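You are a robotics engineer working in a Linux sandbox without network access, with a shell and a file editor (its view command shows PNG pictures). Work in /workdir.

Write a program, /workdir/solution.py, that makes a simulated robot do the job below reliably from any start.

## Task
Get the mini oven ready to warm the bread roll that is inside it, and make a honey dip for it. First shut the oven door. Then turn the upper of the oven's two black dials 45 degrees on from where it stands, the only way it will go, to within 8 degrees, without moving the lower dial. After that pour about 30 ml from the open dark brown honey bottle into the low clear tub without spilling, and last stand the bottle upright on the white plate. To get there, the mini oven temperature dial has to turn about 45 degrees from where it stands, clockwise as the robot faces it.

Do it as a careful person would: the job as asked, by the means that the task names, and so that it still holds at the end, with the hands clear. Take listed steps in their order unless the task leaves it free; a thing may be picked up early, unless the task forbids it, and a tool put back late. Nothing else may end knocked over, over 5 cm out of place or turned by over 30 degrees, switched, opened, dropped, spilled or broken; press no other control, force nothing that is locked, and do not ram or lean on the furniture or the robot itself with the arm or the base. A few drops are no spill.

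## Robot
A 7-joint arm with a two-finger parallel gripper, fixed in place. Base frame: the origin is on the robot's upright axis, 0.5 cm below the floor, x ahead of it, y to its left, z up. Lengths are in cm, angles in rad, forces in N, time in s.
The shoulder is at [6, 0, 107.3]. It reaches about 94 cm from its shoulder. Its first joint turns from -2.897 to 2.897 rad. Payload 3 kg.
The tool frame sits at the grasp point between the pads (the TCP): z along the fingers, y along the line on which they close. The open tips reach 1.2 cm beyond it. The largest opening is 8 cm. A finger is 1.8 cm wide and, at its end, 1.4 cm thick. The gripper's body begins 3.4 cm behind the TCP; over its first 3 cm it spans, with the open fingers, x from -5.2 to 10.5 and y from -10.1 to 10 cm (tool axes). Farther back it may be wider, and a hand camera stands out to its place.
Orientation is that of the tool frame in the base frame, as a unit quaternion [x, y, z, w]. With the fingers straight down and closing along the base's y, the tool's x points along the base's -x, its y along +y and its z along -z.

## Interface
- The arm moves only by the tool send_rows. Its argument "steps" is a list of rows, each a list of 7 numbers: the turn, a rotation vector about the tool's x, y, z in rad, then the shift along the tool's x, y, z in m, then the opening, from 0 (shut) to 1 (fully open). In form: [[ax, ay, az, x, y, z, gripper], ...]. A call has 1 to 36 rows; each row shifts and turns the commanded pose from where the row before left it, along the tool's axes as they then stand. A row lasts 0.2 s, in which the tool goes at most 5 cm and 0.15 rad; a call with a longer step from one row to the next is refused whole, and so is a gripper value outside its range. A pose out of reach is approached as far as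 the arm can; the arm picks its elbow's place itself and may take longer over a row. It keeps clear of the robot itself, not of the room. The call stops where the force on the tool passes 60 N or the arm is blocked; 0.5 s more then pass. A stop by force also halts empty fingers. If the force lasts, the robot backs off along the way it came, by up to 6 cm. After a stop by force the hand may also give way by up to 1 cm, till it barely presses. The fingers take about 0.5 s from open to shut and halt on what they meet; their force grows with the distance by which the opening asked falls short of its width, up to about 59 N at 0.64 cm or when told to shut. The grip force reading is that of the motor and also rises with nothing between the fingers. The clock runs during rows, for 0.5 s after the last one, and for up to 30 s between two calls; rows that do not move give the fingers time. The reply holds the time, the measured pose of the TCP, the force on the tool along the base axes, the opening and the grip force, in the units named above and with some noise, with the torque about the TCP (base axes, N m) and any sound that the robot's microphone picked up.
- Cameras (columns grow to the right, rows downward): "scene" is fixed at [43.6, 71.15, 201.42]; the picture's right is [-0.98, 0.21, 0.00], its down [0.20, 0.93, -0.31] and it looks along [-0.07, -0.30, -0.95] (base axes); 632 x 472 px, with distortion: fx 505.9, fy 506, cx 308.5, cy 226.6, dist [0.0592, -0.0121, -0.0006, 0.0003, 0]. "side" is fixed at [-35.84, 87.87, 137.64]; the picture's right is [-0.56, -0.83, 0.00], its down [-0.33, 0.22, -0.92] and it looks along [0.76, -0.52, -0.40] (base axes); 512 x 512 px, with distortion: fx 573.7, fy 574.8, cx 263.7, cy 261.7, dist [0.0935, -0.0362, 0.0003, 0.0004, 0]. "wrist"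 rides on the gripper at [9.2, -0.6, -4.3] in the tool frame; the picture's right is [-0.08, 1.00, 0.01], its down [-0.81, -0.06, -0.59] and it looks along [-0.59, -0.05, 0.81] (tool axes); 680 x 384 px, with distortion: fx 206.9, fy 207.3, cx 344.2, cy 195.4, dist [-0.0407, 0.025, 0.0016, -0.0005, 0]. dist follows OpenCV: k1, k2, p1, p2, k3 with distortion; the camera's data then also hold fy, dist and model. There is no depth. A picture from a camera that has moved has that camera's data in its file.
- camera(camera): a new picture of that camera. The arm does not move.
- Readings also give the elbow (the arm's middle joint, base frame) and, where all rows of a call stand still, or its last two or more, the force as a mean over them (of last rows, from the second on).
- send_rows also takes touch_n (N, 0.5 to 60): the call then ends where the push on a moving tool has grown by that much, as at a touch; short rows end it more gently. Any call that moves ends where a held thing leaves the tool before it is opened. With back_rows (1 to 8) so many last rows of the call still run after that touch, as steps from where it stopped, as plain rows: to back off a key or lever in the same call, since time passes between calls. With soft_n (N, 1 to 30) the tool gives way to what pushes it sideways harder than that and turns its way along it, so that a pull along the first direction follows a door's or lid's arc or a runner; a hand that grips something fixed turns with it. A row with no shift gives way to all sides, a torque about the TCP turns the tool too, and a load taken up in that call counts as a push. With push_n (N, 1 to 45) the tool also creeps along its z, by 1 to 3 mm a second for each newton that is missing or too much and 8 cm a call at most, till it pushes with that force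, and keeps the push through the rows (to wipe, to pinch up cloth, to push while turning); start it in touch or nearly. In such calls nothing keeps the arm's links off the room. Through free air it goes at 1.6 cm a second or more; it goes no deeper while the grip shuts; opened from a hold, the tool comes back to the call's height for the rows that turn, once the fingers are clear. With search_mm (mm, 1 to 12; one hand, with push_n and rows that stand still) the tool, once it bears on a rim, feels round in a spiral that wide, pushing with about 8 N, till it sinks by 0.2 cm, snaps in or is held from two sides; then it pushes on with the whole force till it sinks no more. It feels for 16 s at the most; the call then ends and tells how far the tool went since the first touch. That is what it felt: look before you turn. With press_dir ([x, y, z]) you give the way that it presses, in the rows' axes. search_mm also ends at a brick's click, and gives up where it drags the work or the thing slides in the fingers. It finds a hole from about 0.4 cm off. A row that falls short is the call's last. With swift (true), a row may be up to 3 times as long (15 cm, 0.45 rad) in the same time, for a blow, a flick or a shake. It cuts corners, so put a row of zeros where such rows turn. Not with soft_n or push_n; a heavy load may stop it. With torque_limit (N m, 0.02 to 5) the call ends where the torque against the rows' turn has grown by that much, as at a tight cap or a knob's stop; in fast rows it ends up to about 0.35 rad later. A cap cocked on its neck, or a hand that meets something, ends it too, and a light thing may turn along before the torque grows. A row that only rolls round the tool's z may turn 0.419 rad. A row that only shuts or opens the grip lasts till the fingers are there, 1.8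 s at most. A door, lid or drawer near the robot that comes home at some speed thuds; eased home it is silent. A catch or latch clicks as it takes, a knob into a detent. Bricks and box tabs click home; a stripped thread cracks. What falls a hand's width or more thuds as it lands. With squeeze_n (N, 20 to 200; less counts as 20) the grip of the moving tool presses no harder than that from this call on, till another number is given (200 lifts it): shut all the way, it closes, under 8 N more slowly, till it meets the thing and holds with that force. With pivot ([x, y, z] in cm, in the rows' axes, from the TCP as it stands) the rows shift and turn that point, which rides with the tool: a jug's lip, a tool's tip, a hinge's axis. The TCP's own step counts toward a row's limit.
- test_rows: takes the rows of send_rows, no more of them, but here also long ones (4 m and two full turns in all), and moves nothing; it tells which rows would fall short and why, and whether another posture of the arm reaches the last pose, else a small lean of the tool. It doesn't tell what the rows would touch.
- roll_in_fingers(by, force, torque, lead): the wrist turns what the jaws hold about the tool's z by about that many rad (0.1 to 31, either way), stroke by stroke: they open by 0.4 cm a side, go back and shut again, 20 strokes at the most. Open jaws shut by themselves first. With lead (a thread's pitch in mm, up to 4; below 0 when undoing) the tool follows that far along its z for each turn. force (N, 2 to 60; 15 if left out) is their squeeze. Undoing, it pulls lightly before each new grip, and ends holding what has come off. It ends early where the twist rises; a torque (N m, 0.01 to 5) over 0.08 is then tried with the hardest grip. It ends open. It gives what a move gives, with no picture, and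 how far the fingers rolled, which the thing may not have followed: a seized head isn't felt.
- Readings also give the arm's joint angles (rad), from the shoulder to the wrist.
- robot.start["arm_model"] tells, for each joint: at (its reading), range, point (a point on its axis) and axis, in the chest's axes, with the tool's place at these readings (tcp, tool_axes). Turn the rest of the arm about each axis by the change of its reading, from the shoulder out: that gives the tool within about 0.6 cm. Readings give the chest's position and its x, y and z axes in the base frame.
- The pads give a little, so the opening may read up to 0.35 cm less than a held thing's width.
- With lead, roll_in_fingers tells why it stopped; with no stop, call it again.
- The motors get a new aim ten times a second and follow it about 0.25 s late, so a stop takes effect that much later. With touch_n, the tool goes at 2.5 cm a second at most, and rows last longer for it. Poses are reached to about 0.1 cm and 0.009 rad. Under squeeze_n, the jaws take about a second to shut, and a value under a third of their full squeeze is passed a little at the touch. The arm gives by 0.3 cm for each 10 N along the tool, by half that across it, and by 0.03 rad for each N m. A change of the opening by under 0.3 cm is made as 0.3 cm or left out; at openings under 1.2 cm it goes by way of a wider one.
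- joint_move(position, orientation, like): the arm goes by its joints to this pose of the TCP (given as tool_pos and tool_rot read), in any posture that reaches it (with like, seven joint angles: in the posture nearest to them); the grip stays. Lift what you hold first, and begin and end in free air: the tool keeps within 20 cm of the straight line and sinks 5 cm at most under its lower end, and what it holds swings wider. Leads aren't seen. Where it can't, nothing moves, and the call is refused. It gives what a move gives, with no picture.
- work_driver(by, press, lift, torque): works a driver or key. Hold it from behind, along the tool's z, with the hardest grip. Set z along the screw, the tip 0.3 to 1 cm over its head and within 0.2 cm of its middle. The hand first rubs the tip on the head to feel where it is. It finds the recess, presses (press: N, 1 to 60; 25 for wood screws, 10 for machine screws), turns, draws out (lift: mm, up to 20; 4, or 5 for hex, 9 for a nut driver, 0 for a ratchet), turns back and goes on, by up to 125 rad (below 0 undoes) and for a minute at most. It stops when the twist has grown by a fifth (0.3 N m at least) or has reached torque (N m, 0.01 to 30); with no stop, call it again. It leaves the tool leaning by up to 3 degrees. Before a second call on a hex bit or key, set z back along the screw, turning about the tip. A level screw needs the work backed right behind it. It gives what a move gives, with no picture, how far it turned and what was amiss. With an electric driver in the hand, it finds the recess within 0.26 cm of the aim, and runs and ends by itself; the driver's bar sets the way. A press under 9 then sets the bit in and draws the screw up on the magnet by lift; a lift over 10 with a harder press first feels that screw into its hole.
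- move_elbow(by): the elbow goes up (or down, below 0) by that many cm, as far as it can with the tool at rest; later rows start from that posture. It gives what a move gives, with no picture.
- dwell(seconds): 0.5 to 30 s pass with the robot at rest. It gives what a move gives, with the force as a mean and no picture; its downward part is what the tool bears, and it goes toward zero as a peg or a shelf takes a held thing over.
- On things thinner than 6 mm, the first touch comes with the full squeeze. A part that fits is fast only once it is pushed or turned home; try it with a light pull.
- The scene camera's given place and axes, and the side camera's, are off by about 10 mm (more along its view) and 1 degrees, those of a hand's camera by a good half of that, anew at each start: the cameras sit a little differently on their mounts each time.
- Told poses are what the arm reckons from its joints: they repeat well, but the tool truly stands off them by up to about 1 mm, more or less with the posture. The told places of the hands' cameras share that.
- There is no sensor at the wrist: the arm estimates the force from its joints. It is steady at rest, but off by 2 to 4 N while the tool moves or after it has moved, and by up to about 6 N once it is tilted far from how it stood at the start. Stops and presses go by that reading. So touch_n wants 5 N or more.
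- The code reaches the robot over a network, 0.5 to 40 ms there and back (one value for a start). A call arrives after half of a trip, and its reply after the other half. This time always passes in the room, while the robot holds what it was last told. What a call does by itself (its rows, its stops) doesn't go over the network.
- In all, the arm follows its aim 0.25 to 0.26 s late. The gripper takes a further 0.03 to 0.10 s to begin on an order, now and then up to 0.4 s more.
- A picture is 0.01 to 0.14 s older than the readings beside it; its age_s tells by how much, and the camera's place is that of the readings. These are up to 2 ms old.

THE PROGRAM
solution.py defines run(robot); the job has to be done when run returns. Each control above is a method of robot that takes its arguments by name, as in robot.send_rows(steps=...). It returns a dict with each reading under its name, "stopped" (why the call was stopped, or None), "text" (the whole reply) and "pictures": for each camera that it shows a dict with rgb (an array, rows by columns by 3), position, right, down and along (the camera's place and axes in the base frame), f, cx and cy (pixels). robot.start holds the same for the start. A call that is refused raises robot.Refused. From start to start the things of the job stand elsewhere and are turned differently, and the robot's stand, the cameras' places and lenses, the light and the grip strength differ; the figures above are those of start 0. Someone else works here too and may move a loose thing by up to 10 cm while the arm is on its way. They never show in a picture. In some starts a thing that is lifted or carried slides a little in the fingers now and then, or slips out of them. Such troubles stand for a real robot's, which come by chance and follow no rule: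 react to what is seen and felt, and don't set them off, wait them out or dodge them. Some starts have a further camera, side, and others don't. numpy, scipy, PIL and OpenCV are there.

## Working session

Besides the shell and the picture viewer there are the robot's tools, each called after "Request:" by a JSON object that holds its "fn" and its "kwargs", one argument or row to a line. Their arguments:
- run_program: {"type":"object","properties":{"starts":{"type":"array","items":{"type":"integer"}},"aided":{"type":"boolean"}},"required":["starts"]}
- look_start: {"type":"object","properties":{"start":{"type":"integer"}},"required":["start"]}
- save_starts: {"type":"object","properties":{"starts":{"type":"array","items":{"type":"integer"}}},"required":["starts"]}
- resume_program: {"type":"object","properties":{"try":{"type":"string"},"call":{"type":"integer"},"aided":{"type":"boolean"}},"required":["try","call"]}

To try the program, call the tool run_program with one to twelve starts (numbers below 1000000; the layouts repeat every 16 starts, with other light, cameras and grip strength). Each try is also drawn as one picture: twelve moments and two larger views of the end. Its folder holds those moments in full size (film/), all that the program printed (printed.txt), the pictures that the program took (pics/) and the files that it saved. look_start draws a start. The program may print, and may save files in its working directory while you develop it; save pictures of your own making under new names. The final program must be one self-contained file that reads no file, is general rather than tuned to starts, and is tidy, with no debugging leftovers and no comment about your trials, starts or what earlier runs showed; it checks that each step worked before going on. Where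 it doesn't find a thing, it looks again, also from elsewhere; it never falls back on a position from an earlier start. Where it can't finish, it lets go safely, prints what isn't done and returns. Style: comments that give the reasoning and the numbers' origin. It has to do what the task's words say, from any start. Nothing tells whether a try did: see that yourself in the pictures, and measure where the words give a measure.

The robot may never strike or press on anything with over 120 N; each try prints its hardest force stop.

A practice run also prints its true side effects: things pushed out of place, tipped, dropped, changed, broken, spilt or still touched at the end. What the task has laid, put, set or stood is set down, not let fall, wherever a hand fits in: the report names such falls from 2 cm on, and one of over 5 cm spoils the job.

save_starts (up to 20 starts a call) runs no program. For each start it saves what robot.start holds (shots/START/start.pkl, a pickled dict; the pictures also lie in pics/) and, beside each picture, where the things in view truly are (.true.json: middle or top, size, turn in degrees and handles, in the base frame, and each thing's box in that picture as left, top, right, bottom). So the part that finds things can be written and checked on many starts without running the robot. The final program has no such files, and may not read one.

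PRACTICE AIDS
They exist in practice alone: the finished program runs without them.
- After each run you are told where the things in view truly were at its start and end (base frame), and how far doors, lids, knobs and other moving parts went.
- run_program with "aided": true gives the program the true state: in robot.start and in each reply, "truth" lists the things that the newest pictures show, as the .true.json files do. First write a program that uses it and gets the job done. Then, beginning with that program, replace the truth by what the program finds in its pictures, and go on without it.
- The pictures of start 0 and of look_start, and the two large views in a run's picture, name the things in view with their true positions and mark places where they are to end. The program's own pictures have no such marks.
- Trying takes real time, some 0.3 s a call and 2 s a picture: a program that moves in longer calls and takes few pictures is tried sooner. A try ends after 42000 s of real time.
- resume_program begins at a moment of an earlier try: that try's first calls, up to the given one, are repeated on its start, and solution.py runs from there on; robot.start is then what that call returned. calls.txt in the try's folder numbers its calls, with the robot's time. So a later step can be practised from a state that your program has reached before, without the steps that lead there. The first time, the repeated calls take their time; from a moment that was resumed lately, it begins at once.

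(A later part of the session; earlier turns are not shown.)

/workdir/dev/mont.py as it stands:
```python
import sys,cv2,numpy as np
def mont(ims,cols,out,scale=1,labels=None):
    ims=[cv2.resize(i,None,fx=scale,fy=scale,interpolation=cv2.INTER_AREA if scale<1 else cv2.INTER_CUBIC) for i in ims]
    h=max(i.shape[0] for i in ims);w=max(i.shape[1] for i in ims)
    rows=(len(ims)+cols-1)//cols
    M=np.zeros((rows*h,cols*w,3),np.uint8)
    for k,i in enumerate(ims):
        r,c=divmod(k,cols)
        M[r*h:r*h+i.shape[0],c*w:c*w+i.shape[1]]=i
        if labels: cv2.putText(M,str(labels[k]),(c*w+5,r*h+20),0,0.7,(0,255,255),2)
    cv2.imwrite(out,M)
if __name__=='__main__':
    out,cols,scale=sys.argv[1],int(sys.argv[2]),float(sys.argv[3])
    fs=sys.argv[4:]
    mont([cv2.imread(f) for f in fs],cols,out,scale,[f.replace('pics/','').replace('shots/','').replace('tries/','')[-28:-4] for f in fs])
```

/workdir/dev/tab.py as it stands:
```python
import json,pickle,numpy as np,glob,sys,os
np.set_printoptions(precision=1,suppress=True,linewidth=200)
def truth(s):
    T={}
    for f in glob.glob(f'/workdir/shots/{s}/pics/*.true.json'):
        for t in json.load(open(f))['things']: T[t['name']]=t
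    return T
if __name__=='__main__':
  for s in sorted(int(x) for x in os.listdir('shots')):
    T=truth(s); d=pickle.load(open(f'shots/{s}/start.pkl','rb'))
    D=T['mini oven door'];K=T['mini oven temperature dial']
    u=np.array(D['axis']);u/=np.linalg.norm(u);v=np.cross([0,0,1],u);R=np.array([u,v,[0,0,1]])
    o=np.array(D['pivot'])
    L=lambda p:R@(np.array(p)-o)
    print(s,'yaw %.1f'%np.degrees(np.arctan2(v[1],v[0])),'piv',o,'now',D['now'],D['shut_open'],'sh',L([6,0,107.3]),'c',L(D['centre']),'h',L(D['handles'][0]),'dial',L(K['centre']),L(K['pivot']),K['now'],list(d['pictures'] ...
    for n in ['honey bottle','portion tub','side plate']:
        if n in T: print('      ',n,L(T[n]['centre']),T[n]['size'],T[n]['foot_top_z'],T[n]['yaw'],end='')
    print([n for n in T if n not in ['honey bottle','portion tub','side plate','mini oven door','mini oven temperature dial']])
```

```bash
cd /workdir && ls -la . src dev && cat src/a_arm.py
```

```text
.:
total 80
drwxr-xr-x  9 agent agent  4096 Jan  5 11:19 .
drwxr-xr-x 22 root  root   4096 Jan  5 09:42 ..
drwxr-xr-x  2 agent agent  4096 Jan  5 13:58 dev
drwxr-xr-x  2 agent agent  4096 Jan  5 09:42 pics
drwxr-xr-x 27 agent agent  4096 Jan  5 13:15 runs
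drwxr-xr-x 42 agent agent  4096 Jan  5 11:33 shots
-rw-r--r--  1 agent agent 34252 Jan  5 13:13 solution.py
drwxr-xr-x  2 agent agent  4096 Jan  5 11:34 src
drwxr-xr-x  3 agent agent  4096 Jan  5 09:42 start0
drwxr-xr-x  2 agent agent  4096 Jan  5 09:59 viz

dev:
total 152
drwxr-xr-x 2 agent agent 4096 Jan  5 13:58 .
drwxr-xr-x 9 agent agent 4096 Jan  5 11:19 ..
-rw-r--r-- 1 agent agent 6121 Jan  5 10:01 base.py
-rw-r--r-- 1 agent agent 2254 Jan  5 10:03 cam.py
-rw-r--r-- 1 agent agent  546 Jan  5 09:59 crop.py
-rw-r--r-- 1 agent agent 1325 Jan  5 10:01 e1.py
-rw-r--r-- 1 agent agent 1644 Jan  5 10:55 e2.py
-rw-r--r-- 1 agent agent 1612 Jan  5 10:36 e3.py
-rw-r--r-- 1 agent agent 2134 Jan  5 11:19 e4.py
-rw-r--r-- 1 agent agent 1480 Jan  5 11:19 e5.py
-rw-r--r-- 1 agent agent 2501 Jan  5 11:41 e6.py
-rw-r--r-- 1 agent agent  620 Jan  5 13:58 hand.py
-rw-r--r-- 1 agent agent 8066 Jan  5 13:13 job1.py
-rw-r--r-- 1 agent agent 2896 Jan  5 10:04 m1.py
-rw-r--r-- 1 agent agent 1770 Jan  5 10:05 m2.py
-rw-r--r-- 1 agent agent 1334 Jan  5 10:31 m3.py
-rw-r--r-- 1 agent agent  625 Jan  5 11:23 m4.py
-rw-r--r-- 1 agent agent  658 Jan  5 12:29 m5.py
-rw-r--r-- 1 agent agent 1189 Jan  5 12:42 m6.py
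-rw-r--r-- 1 agent agent  801 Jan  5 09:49 mont.py
-rw-r--r-- 1 agent agent 1709 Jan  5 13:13 off.py
-rw-r--r-- 1 agent agent  649 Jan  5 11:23 p1.py
-rw-r--r-- 1 agent agent  828 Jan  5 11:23 p2.py
-rw-r--r-- 1 agent agent  951 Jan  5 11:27 p3.py
-rw-r--r-- 1 agent agent  610 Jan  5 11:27 p4.py
-rw-r--r-- 1 agent agent  533 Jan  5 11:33 p5.py
-rw-r--r-- 1 agent agent 2379 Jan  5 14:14 p6.py
-rw-r--r-- 1 agent agent 1143 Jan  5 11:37 p7.py
-rw-r--r-- 1 agent agent  518 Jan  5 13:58 p8.py
-rw-r--r-- 1 agent agent 4015 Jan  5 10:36 plan.py
-rw-r--r-- 1 agent agent 1706 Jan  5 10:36 r1.py
-rw-r--r-- 1 agent agent  979 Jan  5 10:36 r2.py
-rw-r--r-- 1 agent agent  921 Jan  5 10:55 r3.py
-rw-r--r-- 1 agent agent  405 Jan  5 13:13 show.py
-rw-r--r-- 1 agent agent 1176 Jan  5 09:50 tab.py
-rw-r--r-- 1 agent agent 1184 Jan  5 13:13 tubs.py

src:
total 40
drwxr-xr-x 2 agent agent  4096 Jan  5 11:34 .
drwxr-xr-x 9 agent agent  4096 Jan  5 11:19 ..
-rw-r--r-- 1 agent agent  6611 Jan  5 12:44 a_arm.py
-rw-r--r-- 1 agent agent 13434 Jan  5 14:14 b_plan.py
-rw-r--r-- 1 agent agent  6971 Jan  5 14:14 d_ways.py
import itertools
from dataclasses import dataclass, field, replace

import cv2
import numpy as np
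from scipy import ndimage
from scipy.optimize import least_squares
from scipy.spatial.transform import Rotation

UP = np.array([0.0, 0.0, 1.0])


class Trouble(Exception):
    """A step can't be done, or its check says that it didn't work."""


# ---------------------------------------------------------------- poses

def unit(v):
    v = np.asarray(v, float)
    return v / np.linalg.norm(v, axis=-1, keepdims=True)


def level(v):
    """The horizontal part of a vector."""
    return np.asarray(v, float) * (1, 1, 0)


def rot(vec):
    return cv2.Rodrigues(np.asarray(vec, float))[0]


def rotvec(R):
    return Rotation.from_matrix(R).as_rotvec()


def pose(R, p):
    T = np.eye(4)
    T[:3, :3], T[:3, 3] = R, p
    return T


def inv(T):
    return pose(T[:3, :3].T, -T[:3, :3].T @ T[:3, 3])


def apply(T, points):
    return np.asarray(points, float) @ T[:3, :3].T + T[:3, 3]


def shifted(T, by):
    return pose(T[:3, :3], T[:3, 3] + by)


def backed(T, by):
    """The pose drawn back along the fingers."""
    return shifted(T, -by * T[:3, 2])


def turned(T, vec, about):
    R = rot(vec)
    return pose(R @ T[:3, :3], about + R @ (T[:3, 3] - about))


def aim(z, x):
    """Axes with the given z, and with x as near to the given one as can be."""
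    z = unit(z)
    x = unit(np.asarray(x, float) - np.dot(x, z) * z)
    return np.column_stack([x, np.cross(z, x), z])


def facing(yaw, pitch):
    """Tool axes in the oven's frame: camera on top, fingers toward the oven,
    then swung left by yaw and dipped by pitch (degrees)."""
    return rot(UP * np.radians(yaw)) @ rot([-np.radians(pitch), 0, 0]) @ aim([0, 1, 0], UP)


# ---------------------------------------------------------------- the arm

class Kinematics:
    """The arm's joint model, worked for many postures at once."""

    def __init__(self, start):
        model = start["arm_model"]
        chest = pose(np.array(start["chest axes"]).T, start["chest position"])
        self.zero = np.array(model["at"])
        self.low, self.high = np.array(model["range"]).T
        self.points = apply(chest, model["point"])
        self.axes = unit(np.array(model["axis"]) @ chest[:3, :3].T)
        x, _, z = model["tool_axes"]
        self.tool = pose(chest[:3, :3] @ aim(z, x), apply(chest, model["tcp"]))
        self.shoulder = self.points[1]

    def forward(self, q):
        """Tool axes, TCP, and a point and an axis for each joint."""
        q = np.atleast_2d(q)
        R, t = np.tile(np.eye(3), (len(q), 1, 1)), np.zeros((len(q), 3))
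        points, axes = np.empty((2, len(q), 7, 3))
        for j in range(7):
            points[:, j], axes[:, j] = R @ self.points[j] + t, R @ self.axes[j]
            K = np.cross(np.eye(3), self.axes[j])
            a = (q[:, j] - self.zero[j])[:, None, None]
            R = R @ (np.eye(3) + np.sin(a) * K + (1 - np.cos(a)) * (K @ K))
            t = points[:, j] - R @ self.points[j]
        return R @ self.tool[:3, :3], R @ self.tool[:3, 3] + t, points, axes

    def solve(self, q, R_goal, p_goal, rounds):
        """Least joint motion toward the goal, which is how the arm follows rows.
        Gives the postures and what is still missing (1 = 1 rad or 30 cm)."""
        for done in range(rounds + 1):
            R, p, points, axes = self.forward(q)
            miss = np.hstack([(p_goal - p) / 30, rotvec(R_goal @ R.transpose(0, 2, 1))])
            if done == rounds:
                return q, np.linalg.norm(miss, axis=1)
            Jt = np.concatenate([np.cross(axes, p[:, None] - points) / 30, axes], 2)
            damped = Jt.transpose(0, 2, 1) @ Jt + 1e-3 * np.eye(6)
            step = (Jt @ np.linalg.solve(damped, miss[..., None]))[..., 0]
            step *= np.minimum(1, 0.5 / (np.abs(step).max(1, keepdims=True) + 1e-9))
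            q = np.clip(q + step, self.low, self.high)

    def margin(self, q):
        return np.minimum(q - self.low, self.high - q).min(-1)


class Arm:
    """Moves the tool through poses given in the base frame."""

    def __init__(self, robot):
        self.robot = robot
        self.kin = Kinematics(robot.start)
        self.reply = robot.start
        self.opening = 1.0

    @property
    def tool(self):
        return pose(Rotation.from_quat(self.reply["tool_rot"]).as_matrix(), self.reply["tool_pos"])

    @property
    def joints(self):
        return np.array(self.reply["joint angles"])

    @property
    def width(self):
        return self.reply["width"]

    def rows(self, poses, step, turn):
        rows, at = [], self.tool
        for goal in poses:
            spin, shift = rotvec(at[:3, :3].T @ goal[:3, :3]), goal[:3, 3] - at[:3, 3]
            n = int(max(np.linalg.norm(shift) / step, np.linalg.norm(spin) / turn)) + 1
            for k in range(n):
                axes = at[:3, :3] @ rot(spin * k / n)
                rows.append((spin / n).tolist() + (axes.T @ shift / n / 100).tolist() + [self.opening])
            at = goal
        return rows

    def try_move(self, *poses, step=3.0, turn=0.1, **options):
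        """Straight through the poses, at most step cm and turn rad a row. False if stopped."""
        rows = self.rows(poses, step, turn)
        for k in range(0, len(rows), 36):
            self.reply = self.robot.send_rows(steps=rows[k:k + 36], **options)
            if self.reply["stopped"]:
                return False
        return True

    def move(self, *poses, **options):
        """A move through free air: it has to arrive."""
        if not self.try_move(*poses, **options):
            raise Trouble(f"the arm was stopped on its way ({self.reply['stopped']})")
        miss = inv(self.tool) @ poses[-1]
        if np.linalg.norm(miss[:3, 3]) > 1.0 or np.linalg.norm(rotvec(miss[:3, :3])) > 0.06:
            raise Trouble("the arm fell short of a pose")

    def swing(self, goal, posture):
        self.reply = self.robot.joint_move(
            position=goal[:3, 3].tolist(), like=posture.tolist(),
            orientation=Rotation.from_matrix(goal[:3, :3]).as_quat().tolist())
        if self.reply["stopped"]:
            raise Trouble(f"the arm was stopped on its way ({self.reply['stopped']})")

    def jaws(self, width, squeeze=200):
        self.opening = width / 8
        self.reply = self.robot.send_rows(steps=[[0] * 6 + [self.opening]] * 3, squeeze_n=squeeze)

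    def rest(self, seconds):
        """Waits, and gives the mean force on the tool."""
        self.reply = self.robot.dwell(seconds=seconds)
        return np.array(self.reply["mean force"])
```

```bash
cd /workdir && cat src/b_plan.py
```

```text
# ---------------------------------------------------------------- shapes

# The things' shapes, measured in pictures. All of them are multiplied by one scale,
# which is found anew from the oven's size. The oven's frame has its origin on the
# door's hinge, x to the right along the hinge, y into the oven and z up.
OVEN_LOW, OVEN_HIGH = (-21.9, -0.3, -2.2), (21.5, 30.2, 23.4)
DOOR_LEFT, DOOR_RIGHT, DOOR_HEIGHT, DOOR_THICK = -21.5, 13.75, 23.2, 1.0
BAR, BAR_RADIUS, BAR_HALF = np.array([-4.2, -4.35, 21.55]), 0.6, 12.2   # handle of the shut door
DIAL, LOWER_DIAL = np.array([18.1, -0.35, 17.05]), np.array([18.1, -0.35, 7.2])
DIAL_RADIUS, DIAL_DRUM, DIAL_FIN = 1.5, 1.1, 2.15   # drum and fin stand out this far
BOTTLE_HEIGHT, BODY_RADIUS, NECK_RADIUS = 17.7, 3.8, 1.55
TUB_HEIGHT, TUB_RADIUS = 6.0, 4.9
PLATE_HEIGHT, PLATE_RADIUS = 2.0, 9.9

# The hand as balls (x, y, z, radius in the tool frame): its body and the body's corners,
# the box under it, the camera on its stalk, and the wrist with its side grip.
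HAND = np.array(
    [[0, y, -5.6, 2.2] for y in np.linspace(-8, 8, 9)]
    + [[0, y, -8.3, 2.6] for y in np.linspace(-7.8, 7.8, 5)]
    + [[x, y, -4.4, 1.0] for x in (-1, 1) for y in (-9, -3, 0, 3, 9)]
    + [[-3.9, y, z, 1.6] for y in (-1, 1) for z in (-6.2, -8.4)]
    + [[9.2, 0, -5.5, 2.0], [6.5, 0, -7.0, 1.0], [4.5, 0, -8.2, 1.0]])
WRIST = np.array([[0, 0, -12.5, 4.5], [-4.6, -4.6, -12.3, 2.8], [0, 0, -17, 4.6], [0, 0, -22, 5.0]])
NOTHING = np.empty((0, 4))


def finger_balls(width):
    return np.array([[0, side * (width / 2 + y), z, r]
                     for side in (-1, 1) for y, z, r in ((0.5, 0.2, 1.1), (1.3, -2.0, 1.4))])


def bottle_balls(held, scale):
    """The bottle as balls; held is the pose of its foot in the tool frame."""
    balls = np.array([[0, 0, z, r] for z, r in ((3.9, 3.9), (7, 3.8), (10.5, 4.0), (14.2, 3.3), (16.8, 1.8))]
                     + [[2.6 * np.cos(a), 2.6 * np.sin(a), 1.1, 1.4] for a in np.arange(6) * np.pi / 3]) * scale
    return np.column_stack([apply(held, balls[:, :3]), balls[:, 3]])


def link_balls(points, axes):
    """Centres and radii of balls over the upper arm, elbow, forearm and wrist joint."""
    shoulder, elbow, wrist = points[:, 1], points[:, 3], points[:, 4]
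    upper, hinge, fore, side = (axes[:, j] for j in (2, 3, 4, 5))
    centres = [shoulder + 19 * upper, shoulder + 26 * upper, elbow + 5.5 * hinge, elbow - 5.5 * hinge,
               wrist - 32 * fore, wrist - 24 * fore, wrist - 16 * fore + 5 * side,
               wrist - 9 * fore + 9 * side, wrist + 7.5 * side, wrist]
    return np.stack(centres, 1), np.array([6, 6, 5.8, 5.8, 6, 6, 4, 3.5, 5.3, 5.3])


def box_gap(p, low, high):
    out = np.maximum(np.asarray(low) - p, p - high)
    return np.linalg.norm(np.maximum(out, 0), axis=-1) + np.minimum(out.max(-1), 0)


def can_gap(p, foot, radius, height):
    flat = np.stack([np.hypot(p[..., 0] - foot[0], p[..., 1] - foot[1]), p[..., 2] - foot[2]], -1)
    return box_gap(flat, (-radius, 0), (radius, height))


def door_turn(degrees):
    """Takes points of the shut door to where they are at that opening."""
    return rot([np.radians(degrees), 0, 0])


@dataclass
class Kitchen:
    """What is known of the workplace. Loose things are given by the middle of their foot."""
    oven: np.ndarray = None
    scale: float = 1.0
    door: float = 0.0
    bottle: np.ndarray = None
    tub: np.ndarray = None
    plate: np.ndarray = None
    toaster: np.ndarray = None      # the point on the counter under its lever

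    def at(self, points):
        """From the oven's frame at scale 1 to the base frame."""
        return apply(self.oven, np.asarray(points, float) * self.scale)

    def local(self, points):
        return apply(inv(self.oven), points) / self.scale

    def axes(self, yaw, pitch):
        return self.oven[:3, :3] @ facing(yaw, pitch)

    def gap(self, points, ignore=(), door=None):
        """Distance from each point to the nearest thing."""
        p = self.local(points)
        on_door = p @ door_turn(self.door if door is None else door)
        x, y, top = self.local(self.toaster)
        bottle, tub, plate = self.local([self.bottle, self.tub, self.plate])
        drum = np.array([DIAL_RADIUS, DIAL_FIN, DIAL_RADIUS])
        bar = np.array([BAR_HALF, BAR_RADIUS, BAR_RADIUS])
        parts = {
            "oven": [(box_gap, p, OVEN_LOW, OVEN_HIGH), (box_gap, p, LOWER_DIAL - drum, LOWER_DIAL + drum)],
            "dial": [(box_gap, p, DIAL - drum, DIAL + drum)],
            "door": [(box_gap, on_door, (DOOR_LEFT, -DOOR_THICK, 0), (DOOR_RIGHT, 0, DOOR_HEIGHT)),
                     (box_gap, on_door, BAR - bar, BAR + bar)],
            # The oven's counter, and the toaster's, which begins half way between the two.
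            "counter": [(box_gap, p, (-28, -16, -99), (x, 99, OVEN_LOW[2])),
                        (box_gap, p, ((OVEN_HIGH[0] + x) / 2 - 0.5, -17.5, -99), (300, 99, top))],
            "toaster": [(box_gap, p, (x - 9, y + 5, top), (x + 9, y + 31, top + 21)),
                        (box_gap, p, (x - 7, y + 1.7, top), (x + 7, y + 31, top + 20.5)),
                        (box_gap, p, (x - 2.5, y - 1.5, top), (x + 4, y + 3, top + 16.5))],
            # Other people's things stand behind the plate and beyond it: keep out of there.
            "others": [(box_gap, p, (x, max(plate[1] + PLATE_RADIUS, 10), top), (300, 99, top + 30)),
                       (box_gap, p, (plate[0] + PLATE_RADIUS, -17.5, top), (300, 99, top + 5)),
                       (box_gap, p, (plate[0] + 25, -17.5, top), (300, 99, top + 30))],
            "plate": [(can_gap, p, plate, PLATE_RADIUS, PLATE_HEIGHT)],
            "tub": [(can_gap, p, tub, TUB_RADIUS + 0.1, TUB_HEIGHT)],
            "bottle": [(can_gap, p, bottle, BODY_RADIUS, 12.8), (can_gap, p, bottle, 3.3, 15.4),
                       (can_gap, p, bottle, NECK_RADIUS, BOTTLE_HEIGHT)],
        }
        return self.scale * np.min([shape(*args) for name, shapes in parts.items() if name not in ignore
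                                    for shape, *args in shapes], 0)


# ---------------------------------------------------------------- planning

@dataclass
class Way:
    """One way of doing a stage: the poses that the tool passes through."""
    poses: list
    cost: float = 0.0
    detail: object = None


@dataclass
class Leg:
    """What holds on the stretch up to a pose: the balls that ride on the hand,
    the things that may be touched, and the door's opening if it has changed by then."""
    load: np.ndarray = field(default_factory=lambda: finger_balls(8))
    ignore: tuple = ()
    door: float = None


class Planner:
    """Picks, among ways of doing a step, one that the joints allow and that leaves most room."""
    LEAST = np.array([0.5, 1.0, 0.04])     # to the kitchen (cm), to the robot itself (cm), to a joint's end (rad)
    AMPLE = np.array([3.0, 4.0, 0.35])
    WEIGHT = np.array([3.0, 1.0, 1.0])

    def __init__(self, arm, kitchen):
        self.arm, self.kin, self.kitchen = arm, arm.kin, kitchen

    def balls(self, q, load):
        """For each posture, the centres of all the balls; their radii; the joints' axes."""
        R, p, points, axes = self.kin.forward(q)
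        links, link_radii = link_balls(points, axes)
        riding = np.vstack([WRIST, HAND, load])
        centres = np.concatenate([links, p[:, None] + riding[:, :3] @ R.transpose(0, 2, 1)], 1)
        return centres, np.r_[link_radii, riding[:, 3]], axes

    def in_sight(self, q, load, eye, points):
        """For each posture, which of the points the arm leaves in view of a fixed camera."""
        centres, radii, _ = self.balls(q, load)
        along = (centres - eye) @ unit(points - eye).T
        return (((centres - eye) ** 2).sum(-1)[..., None] - along ** 2 > radii[:, None] ** 2).all(1)

    def room(self, q, leg):
        """For each posture, the three kinds of room in the order of LEAST."""
        balls, radii, axes = self.balls(q, leg.load)
        kitchen = self.kitchen.gap(balls, leg.ignore, leg.door) - radii
        # The robot's own stand: its top plate, its mast and the head on the mast.
        stand = np.min([box_gap(balls, (-18, -12, 0), (18, 22, 74)), can_gap(balls, (-14, 18, 74), 3, 90),
                        can_gap(balls, (-14, 18, 151), 10, 30)], 0) - radii
        outer, hand, fore = slice(6, None), slice(10 + len(WRIST), None), slice(5, 9)
        column = np.min([can_gap(balls[:, outer], self.kin.shoulder - 34 * UP, 7.5, 34)]
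                        + [np.linalg.norm(balls[:, outer] - self.kin.shoulder - side * axes[:, 1:2], axis=-1) - 6.5
                           for side in (-7, 7)], 0) - radii[outer]
        forearm = (np.linalg.norm(balls[:, fore, None] - balls[:, None, hand], axis=-1)
                   - radii[fore, None] - radii[hand])
        own = np.min([stand.min(1), column.min(1), forearm.min((1, 2))], 0)
        return np.column_stack([kitchen.min(1), own, self.kin.margin(q)])

    def follow(self, q, poses, legs):
        """Runs each posture through its poses. Gives the last postures and a cost (inf if it fails)."""
        q, cost = q.copy(), np.zeros(len(q))
        for k, leg in enumerate(legs):
            R, p = self.kin.forward(q)[:2]
            spin, shift = rotvec(R.transpose(0, 2, 1) @ poses[:, k, :3, :3]), poses[:, k, :3, 3] - p
            count = np.ceil(np.maximum(np.linalg.norm(shift, axis=1) / 3, np.linalg.norm(spin, axis=1) / 0.16) + 1e-6)
            least = np.tile(self.AMPLE, (len(q), 1))
            for i in itertools.count(1):
                now = np.flatnonzero(np.isfinite(cost) & (count >= i))
                if not len(now):
                    break
                part = i / count[now, None]
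                R_goal = R[now] @ Rotation.from_rotvec(spin[now] * part).as_matrix()
                new, miss = self.kin.solve(q[now], R_goal, p[now] + shift[now] * part, 2)
                least[now] = np.minimum(least[now], self.room(new, leg))
                failed = (miss > 0.015) | (least[now] < self.LEAST).any(1)
                cost[now] += np.where(failed, np.inf, 0.03 * np.linalg.norm(new - q[now], axis=1))
                q[now] = new
            cost += (1 - least / self.AMPLE) ** 3 @ self.WEIGHT
        return q, cost

    def entries(self, first, leg, tries):
        """Postures at the first poses to which the joints can swing straight and in free air."""
        here = self.arm.joints
        way = np.repeat(np.arange(len(first)), tries)
        goal = first[way]
        # Guesses with the elbow up and the first joint roughly toward the goal.
        q = np.random.default_rng(0).uniform([-1, -0.8, -1, 1.5, -2.5, 0, -3.4], [1, 0.8, 1, 2.7, 2.5, 2, 1.8],
                                             (len(way), 7))
        q[:, 0] += np.arctan2(goal[:, 1, 3] - self.kin.shoulder[1], goal[:, 0, 3] - self.kin.shoulder[0])
        q[::tries] = here
        q, miss = self.kin.solve(q, goal[:, :3, :3], goal[:, :3, 3], 25)
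        # A swing is quick and may stray from its line, so it is kept well off everything:
        # 2.5 cm at its end, and 5 cm half way.
        good = (miss < 0.003) & (self.room(q, leg) >= (2.5, 2.0, self.LEAST[2])).all(1)
        way, q = way[good], q[good]
        start, end = np.minimum(self.room(here, leg)[0] - 0.3, (2.5, 2.0, 0)), np.array([2.5, 2.0, 0])
        for part in np.linspace(0, 1, 30)[1:-1]:
            if len(q):
                need = start + part * (end - start) + (2.5 * np.sin(np.pi * part) ** 2, 0, 0)
                good = (self.room(here + part * (q - here), leg) >= need).all(1)
                way, q = way[good], q[good]
        return way, q, 0.1 * np.linalg.norm(q - here, axis=1)

    def search(self, stages, swing):
        """Beam search through stages, each (ways, legs). With swing, the arm may take any posture
        at the first pose. Gives (cost, first posture, first stage's way) for the best few."""
        ways, legs = stages[0]
        if swing:
            first = np.array([w.poses[0] for w in ways])
            choice, q, cost = self.entries(first, legs[0], int(np.clip(500 // len(ways), 4, 40)))
        else:
            choice, q, cost = np.arange(len(ways)), np.tile(self.arm.joints, (len(ways), 1)), np.zeros(len(ways))
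        origins, origin = [(posture, ways[k]) for posture, k in zip(q, choice)], np.arange(len(q))
        for n, (ways, legs) in enumerate(stages):
            if not len(q):
                break
            if n:
                choice = np.tile(np.arange(len(ways)), len(q))
                q, cost, origin = (np.repeat(a, len(ways), 0) for a in (q, cost, origin))
            q, more = self.follow(q, np.array([w.poses for w in ways])[choice], legs)
            cost = cost + more + np.array([w.cost for w in ways])[choice]
            best = np.argsort(cost)[:min(20, np.isfinite(cost).sum())]
            q, cost, origin = q[best], cost[best], origin[best]
        return [(c, *origins[k]) for c, k in zip(cost, origin)]

    def enter(self, plans, what):
        """Swings the arm to the first pose of the best plan that the robot accepts, and gives its way."""
        for _, posture, way in sorted(plans, key=lambda plan: plan[0]):
            try:
                self.arm.swing(way.poses[0], posture)
                return way
            except self.arm.robot.Refused:
                continue
        raise Trouble(f"the arm has no clear way to {what}")
```

```bash
cd /workdir && cat src/d_ways.py dev/off.py dev/p6.py
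```

```text
# ---------------------------------------------------------------- ways of doing each stage

def view_stage(k, camera, target, distance, yaw, dip):
    """The hand camera looks at the target from about that distance and direction."""
    ways = []
    squint = np.degrees(np.arccos(camera[2, 2]))
    for swing, steeper, farther in itertools.product((0, -15, 15, -30, 30, -50, 50), (0, 12, 25), (0, 8)):
        R = k.axes(yaw + swing, dip + steeper - squint)
        place = target - R @ (camera[:3, 3] + (distance + farther) * camera[:3, 2])
        ways.append(Way([pose(R, place)], 0.015 * abs(swing) + 0.02 * steeper + 0.04 * farther))
    return ways, [Leg()]


def door_stage(k):
    """The shut fingers go under the handle like a fork and carry it along its arc. They dip
    more and more, so that they end up pushing it, and the hand stays off the glass."""
    def under_bar(angle, yaw, pitch, along):
        R = k.axes(0, pitch) @ rot([np.radians(yaw), 0, 0])
        return pose(R, k.at(door_turn(angle) @ BAR + (along, 0, 0)) - R @ [0.9 + BAR_RADIUS, 0, -0.8])

    ways = []
    angles = np.linspace(k.door, 0, 15)
    inward = k.oven[:3, 1]
    for (yaw, along), pitch in itertools.product(((-8, -7), (0, 0), (0, 7), (12, 8), (22, 8)), (5, 15, 25)):
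        arc = [under_bar(a, yaw, np.interp(a, (20, 88), (45, pitch)), along) for a in angles]
        below = shifted(arc[0], -2 * arc[0][:3, 0])
        out = shifted(below, -7 * inward)
        away = shifted(arc[-1], -6 * inward)
        ways.append(Way([shifted(out, 14 * UP), out, below, *arc, away, shifted(away, 8 * UP)],
                        0.02 * abs(yaw) + 0.01 * abs(pitch - 10) + 0.01 * abs(along), (yaw, along, pitch)))
    tips = finger_balls(0)
    return ways, [Leg(tips)] * 3 + [Leg(NOTHING, door=a) for a in angles] + [Leg(NOTHING, door=0)] * 2


def dial_stage(k, sweep):
    """The pads take the dial's round drum, so the hand may come from any side and slant,
    as long as it closes across the dial's axis. It then turns about that axis."""
    axis, centre = k.oven[:3, 1], k.at(DIAL)
    ways = []
    for roll, slant in itertools.product(range(-180, 180, 15), range(-40, 41, 10)):
        # The nearest corner of the finger tips stays 0.3 cm off the drum's foot.
        stand_off = 1.2 * np.cos(np.radians(slant)) + 0.9 * abs(np.sin(np.radians(slant))) + 0.3
        grip = turned(pose(k.axes(0, slant), centre - stand_off * axis), axis * np.radians(roll), centre)
        end = turned(grip, axis * np.radians(sweep), centre)
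        if grip[2, 2] < 0.01:
            ways.append(Way([shifted(backed(grip, 6), 6 * UP), backed(grip, 3), grip,
                             end, backed(end, 3), shifted(backed(end, 6), 6 * UP)], 0.005 * abs(slant), (roll, slant)))
    tips = finger_balls(DIAL_OPENING)
    return ways, [Leg(tips), Leg(tips, ("dial",))] + [Leg(NOTHING, ("dial",))] * 3 + [Leg(tips, ("dial",))]


DIAL_OPENING = 5.0


@dataclass
class Grip:
    """A hold on the upright bottle, with the fingers closing level."""
    pitch: float
    low: float              # height on the bottle of the fingers' lowest corner
    opening: float = 7.0
    short: float = 0.0      # the TCP stops this far before the bottle's axis
    flipped: bool = False   # camera underneath

    def tool(self, k, foot, yaw):
        """The tool's pose when the bottle stands at foot."""
        corner = 1.2 * np.sin(np.radians(self.pitch)) + 0.9 * np.cos(np.radians(self.pitch))
        place = foot + (self.low * k.scale + corner) * UP - self.short * k.axes(yaw, 0)[:, 2]
        return pose(k.axes(yaw, self.pitch) @ rot([0, 0, np.pi * self.flipped]), place)

    def held(self, k):
        """The bottle's foot in the tool frame, with y ahead of the hand and z toward the mouth."""
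        return inv(self.tool(k, k.bottle, 0)) @ pose(k.oven[:3, :3], k.bottle)


# The neck, just over its paper collar, is easy to take even in a corner, but honey would run
# over the fingers there. For pouring, the bottle is held by its waist, which leaves the open
# jaws 0.4 cm a side, with the palm as near to it.
NECK_GRIPS = (Grip(10, 15.3), Grip(30, 15.3), Grip(20, 15.3, 4.6, 0.5), Grip(70, 15.2, 5.0, flipped=True))
WAIST_GRIP = Grip(3, 6.3, 8.0, 0.55)


def carry_height(k):
    """Of the bottle's foot: just over the tub."""
    return max(k.tub[2] + TUB_HEIGHT * k.scale, k.at(OVEN_LOW)[2]) + 2.5


def pick_stage(k, grip, height):
    """Takes the bottle, and brings its foot out in front of the oven at the given height."""
    x, y, z = k.local(k.bottle)
    out = k.at([x, min(y, PARKING[1] - 0.7), z]) + 1.5 * UP
    ways = []
    for yaw in range(-60, 91, 6):
        at = grip.tool(k, k.bottle, yaw)
        ways.append(Way([shifted(backed(at, 10), 10 * UP), backed(at, 5), at, shifted(at, UP - 0.7 * k.oven[:3, 1]),
                         grip.tool(k, out, yaw), grip.tool(k, level(out) + height * UP, yaw)],
                        grip.short + 0.01 * abs(yaw), (grip, yaw)))
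    tips, bottle = finger_balls(grip.opening), bottle_balls(grip.held(k), k.scale)
    return ways, ([Leg(tips)] * 2 + [Leg(tips, ("bottle",))] * 2
                  + [Leg(bottle, ("bottle",))] * 2)


def tilted(k, held, yaw, side, height, tilt):
    """The tool's pose with the bottle tilted and its lip over the tub. The bottle tips sideways,
    onto a finger, so that its weight can't draw it out of the jaws. The stream leaves the lip
    at a slant, so the lip stays a little before the tub's middle."""
    upright, toward = k.oven[:3, :3] @ rot(UP * np.radians(yaw)), np.array([side, 0.0, 0.0])
    R = upright @ rot(np.cross(UP, toward) * np.radians(tilt))
    carried = carry_height(k) - k.tub[2] + BOTTLE_HEIGHT * k.scale
    lip = k.tub - 0.5 * upright @ toward + UP * np.interp(tilt, (20, 50, 75), (carried, max(20, height), height))
    return pose(R, lip - R @ (NECK_RADIUS * toward + BOTTLE_HEIGHT * UP) * k.scale) @ inv(held)


PARKING = np.array([0, -10, OVEN_LOW[2]])
POUR_TILTS = (0, 20, 35, 50, 75, 90, 105, 90, 75, 50, 35, 20, 0)


def pour_stage(k, held):
    ways = [Way([tilted(k, held, yaw, side, height, tilt) for tilt in POUR_TILTS], 0.4 * (height - 13), (yaw, side, height))
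            for yaw, side, height in itertools.product(range(-75, 76, 15), (-1, 1), (13, 15.5, 18))]
    return ways, [Leg(bottle_balls(held, k.scale), ("bottle",))] * len(POUR_TILTS)


def place_stage(k, held, foot, height):
    """Carries the bottle over a spot, lowers it onto it, and takes the hand away."""
    ways = []
    for yaw in range(-90, 91, 15):
        at = pose(k.oven[:3, :3] @ rot(UP * np.radians(yaw)), foot) @ inv(held)
        ways.append(Way([shifted(at, (height - foot[2]) * UP), shifted(at, 1.5 * UP), at,
                         backed(at, 5), shifted(backed(at, 8), 12 * UP)], 0, yaw))
    bottle = bottle_balls(held, k.scale)
    return ways, ([Leg(bottle, ("bottle",)), Leg(bottle, ("bottle", "plate"))]
                  + [Leg(finger_balls(8), ("bottle",))] * 3)
# offline harness: loads src + e4 helpers
import sys,glob,pickle,time
sys.path.insert(0,'/workdir/dev')
for f in sorted(glob.glob('/workdir/src/*.py')): exec(compile(open(f).read(),f,'exec'))
import tab
np.set_printoptions(precision=2, suppress=True, linewidth=200)
def true_kitchen(tr):
    D=tr["mini oven door"];u = unit(D["axis"]);f = lambda t: np.array([*t["centre"][:2], t["foot_top_z"][0]])
    k=Kitchen(pose(np.column_stack([u, np.cross(UP, u), UP]), D["pivot"]), tr["side plate"]["size"][0] / 20, D['now'], f(tr["honey bottle"]), f(tr["portion tub"]), f(tr["side plate"]))
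    k.toaster=k.at([43.8,.7,k.local(k.tub)[2]]);return k
class Fake:
    def __init__(s,n): s.start=pickle.load(open(f'/workdir/shots/{n}/start.pkl','rb'))
def setup(n):
    arm=Arm(Fake(n));k=true_kitchen(tab.truth(n));return arm,k,Planner(arm,k)
def put(arm,q):
    R,p=arm.kin.forward(q)[:2];arm.reply=dict(arm.reply,**{"joint angles":list(q),"tool_pos":p[0],"tool_rot":Rotation.from_matrix(R[0]).as_quat()})
from mont import mont
def proj(p,X):
    T=pose(aim(p['along'],p['right']),p['position']);K=np.array([[p['f'],0,p['cx']],[0,p['fy'],p['cy']],[0,0,1]])
    return cv2.projectPoints(apply(inv(T),np.atleast_2d(X)),np.zeros(3),np.zeros(3),K,np.array(p['dist'],float))[0][:,0]
import json
def pic(f):
    d=json.load(open(f[:-4]+'.json'));d['rgb']=cv2.imread(f)[...,::-1].copy();d['file']=f;return d
def load(run):
    log=pickle.load(open(f'/workdir/runs/{run}/log.pkl','rb'));fs=[f for f in sorted(glob.glob(f'/workdir/runs/{run}/pics/*.png'),key=lambda f:int(f.split('/')[-1].split('_')[0])) if '/000_' not in f]
    assert len(fs)==len(log),(len(fs),len(log))
    for l,f in zip(log,fs): l['file']=f
    return log
exec(open('/workdir/dev/off.py').read())
np.set_printoptions(precision=1)
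def least(P,q,way,legs):
    L=np.array([9,9,9.]);q=q[None]
    orig=P.room
    def room(q,leg):
        nonlocal L
        r=orig(q,leg);L=np.minimum(L,r[0]);return r
    P.room=room;q,c=P.follow(q,np.array([way.poses]),legs);P.room=orig;return q[0],L
def do(name,stagesets,swing=True):
    t=time.time();plans=sorted([p+(st[0][1],) for st in stagesets for p in P.search(st,swing)],key=lambda p:p[0])
    if not plans: print('|',name,'NONE',end=' ');return None
    c,q,w,legs=plans[0];q,L=least(P,q,w,legs);put(arm,q)
    if name[0]!='v' and name not in('park','door'): print('|',name,'%.1f'%L[0],(w.detail[0].pitch,w.detail[1]) if name in('pick','waist') else w.detail,end=' ')
    return w
for n in map(int,sys.argv[1:]):
    arm,k,P=setup(n);print('\n',n,end=' ')
    p=arm.reply['pictures']['wrist'];cam=inv(arm.tool)@pose(aim(p['along'],p['right']),p['position'])
    V=lambda t,d,y,dip:do('view',[[view_stage(k,cam,t,d,y,dip)]])
    V(k.at([30,-5,5]),45,0,80);V(k.tub,30,-10,55);V(k.at([8,-5,8]),38,0,45)
    do('door',[[door_stage(k)]]);k.door=0
    V(k.at(DIAL),24,0,45)
    foot=k.at(PARKING);h=foot[2]+1.5
    w=do('pick',[[pick_stage(k,g,h),place_stage(k,g.held(k),foot,h)] for g in NECK_GRIPS])
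    if w: do('park',[[place_stage(k,w.detail[0].held(k),foot,h)]],False)
    k.bottle=foot
    V(k.at(DIAL),24,0,45)
    do('dial',[[dial_stage(k,45)]])
    V(k.at(DIAL),24,0,45)
    h=carry_height(k);g=WAIST_GRIP;held=g.held(k)
    w=do('waist',[[pick_stage(k,g,h),pour_stage(k,held)]])
    if w:
        q0=arm.joints
        w=do('pour',[[pour_stage(k,held)]],False)
        G=np.mgrid[-3.6:3.7:.4,-3.6:3.7:.4].reshape(2,-1).T;G=G[np.hypot(*G.T)<3.6];G=k.tub+np.c_[G,0*G[:,0]+.5];load=bottle_balls(held,k.scale)
        for m in (n,n+16):
            eye=np.array(Fake(m).start['pictures']['scene']['position']);vis=[]
            for j in (1,4,6): q,_=P.follow(q0[None],np.array([w.poses]),[Leg(load,('bottle',))]*j);vis.append(int(100*P.in_sight(q,load,eye,G).mean()))
            d=k.oven[:3,:3].T@(eye-k.tub);print('vis',vis,d[:2]/d[2],end=' ')
        if not do('place',[[place_stage(k,held,k.plate+.5*UP,h)]],False):
            do('park',[[place_stage(k,held,foot,h)]],False)
            do('pick',[[pick_stage(k,g,h),place_stage(k,g.held(k),k.plate+.5*UP,h)] for g in NECK_GRIPS[:2]])
```

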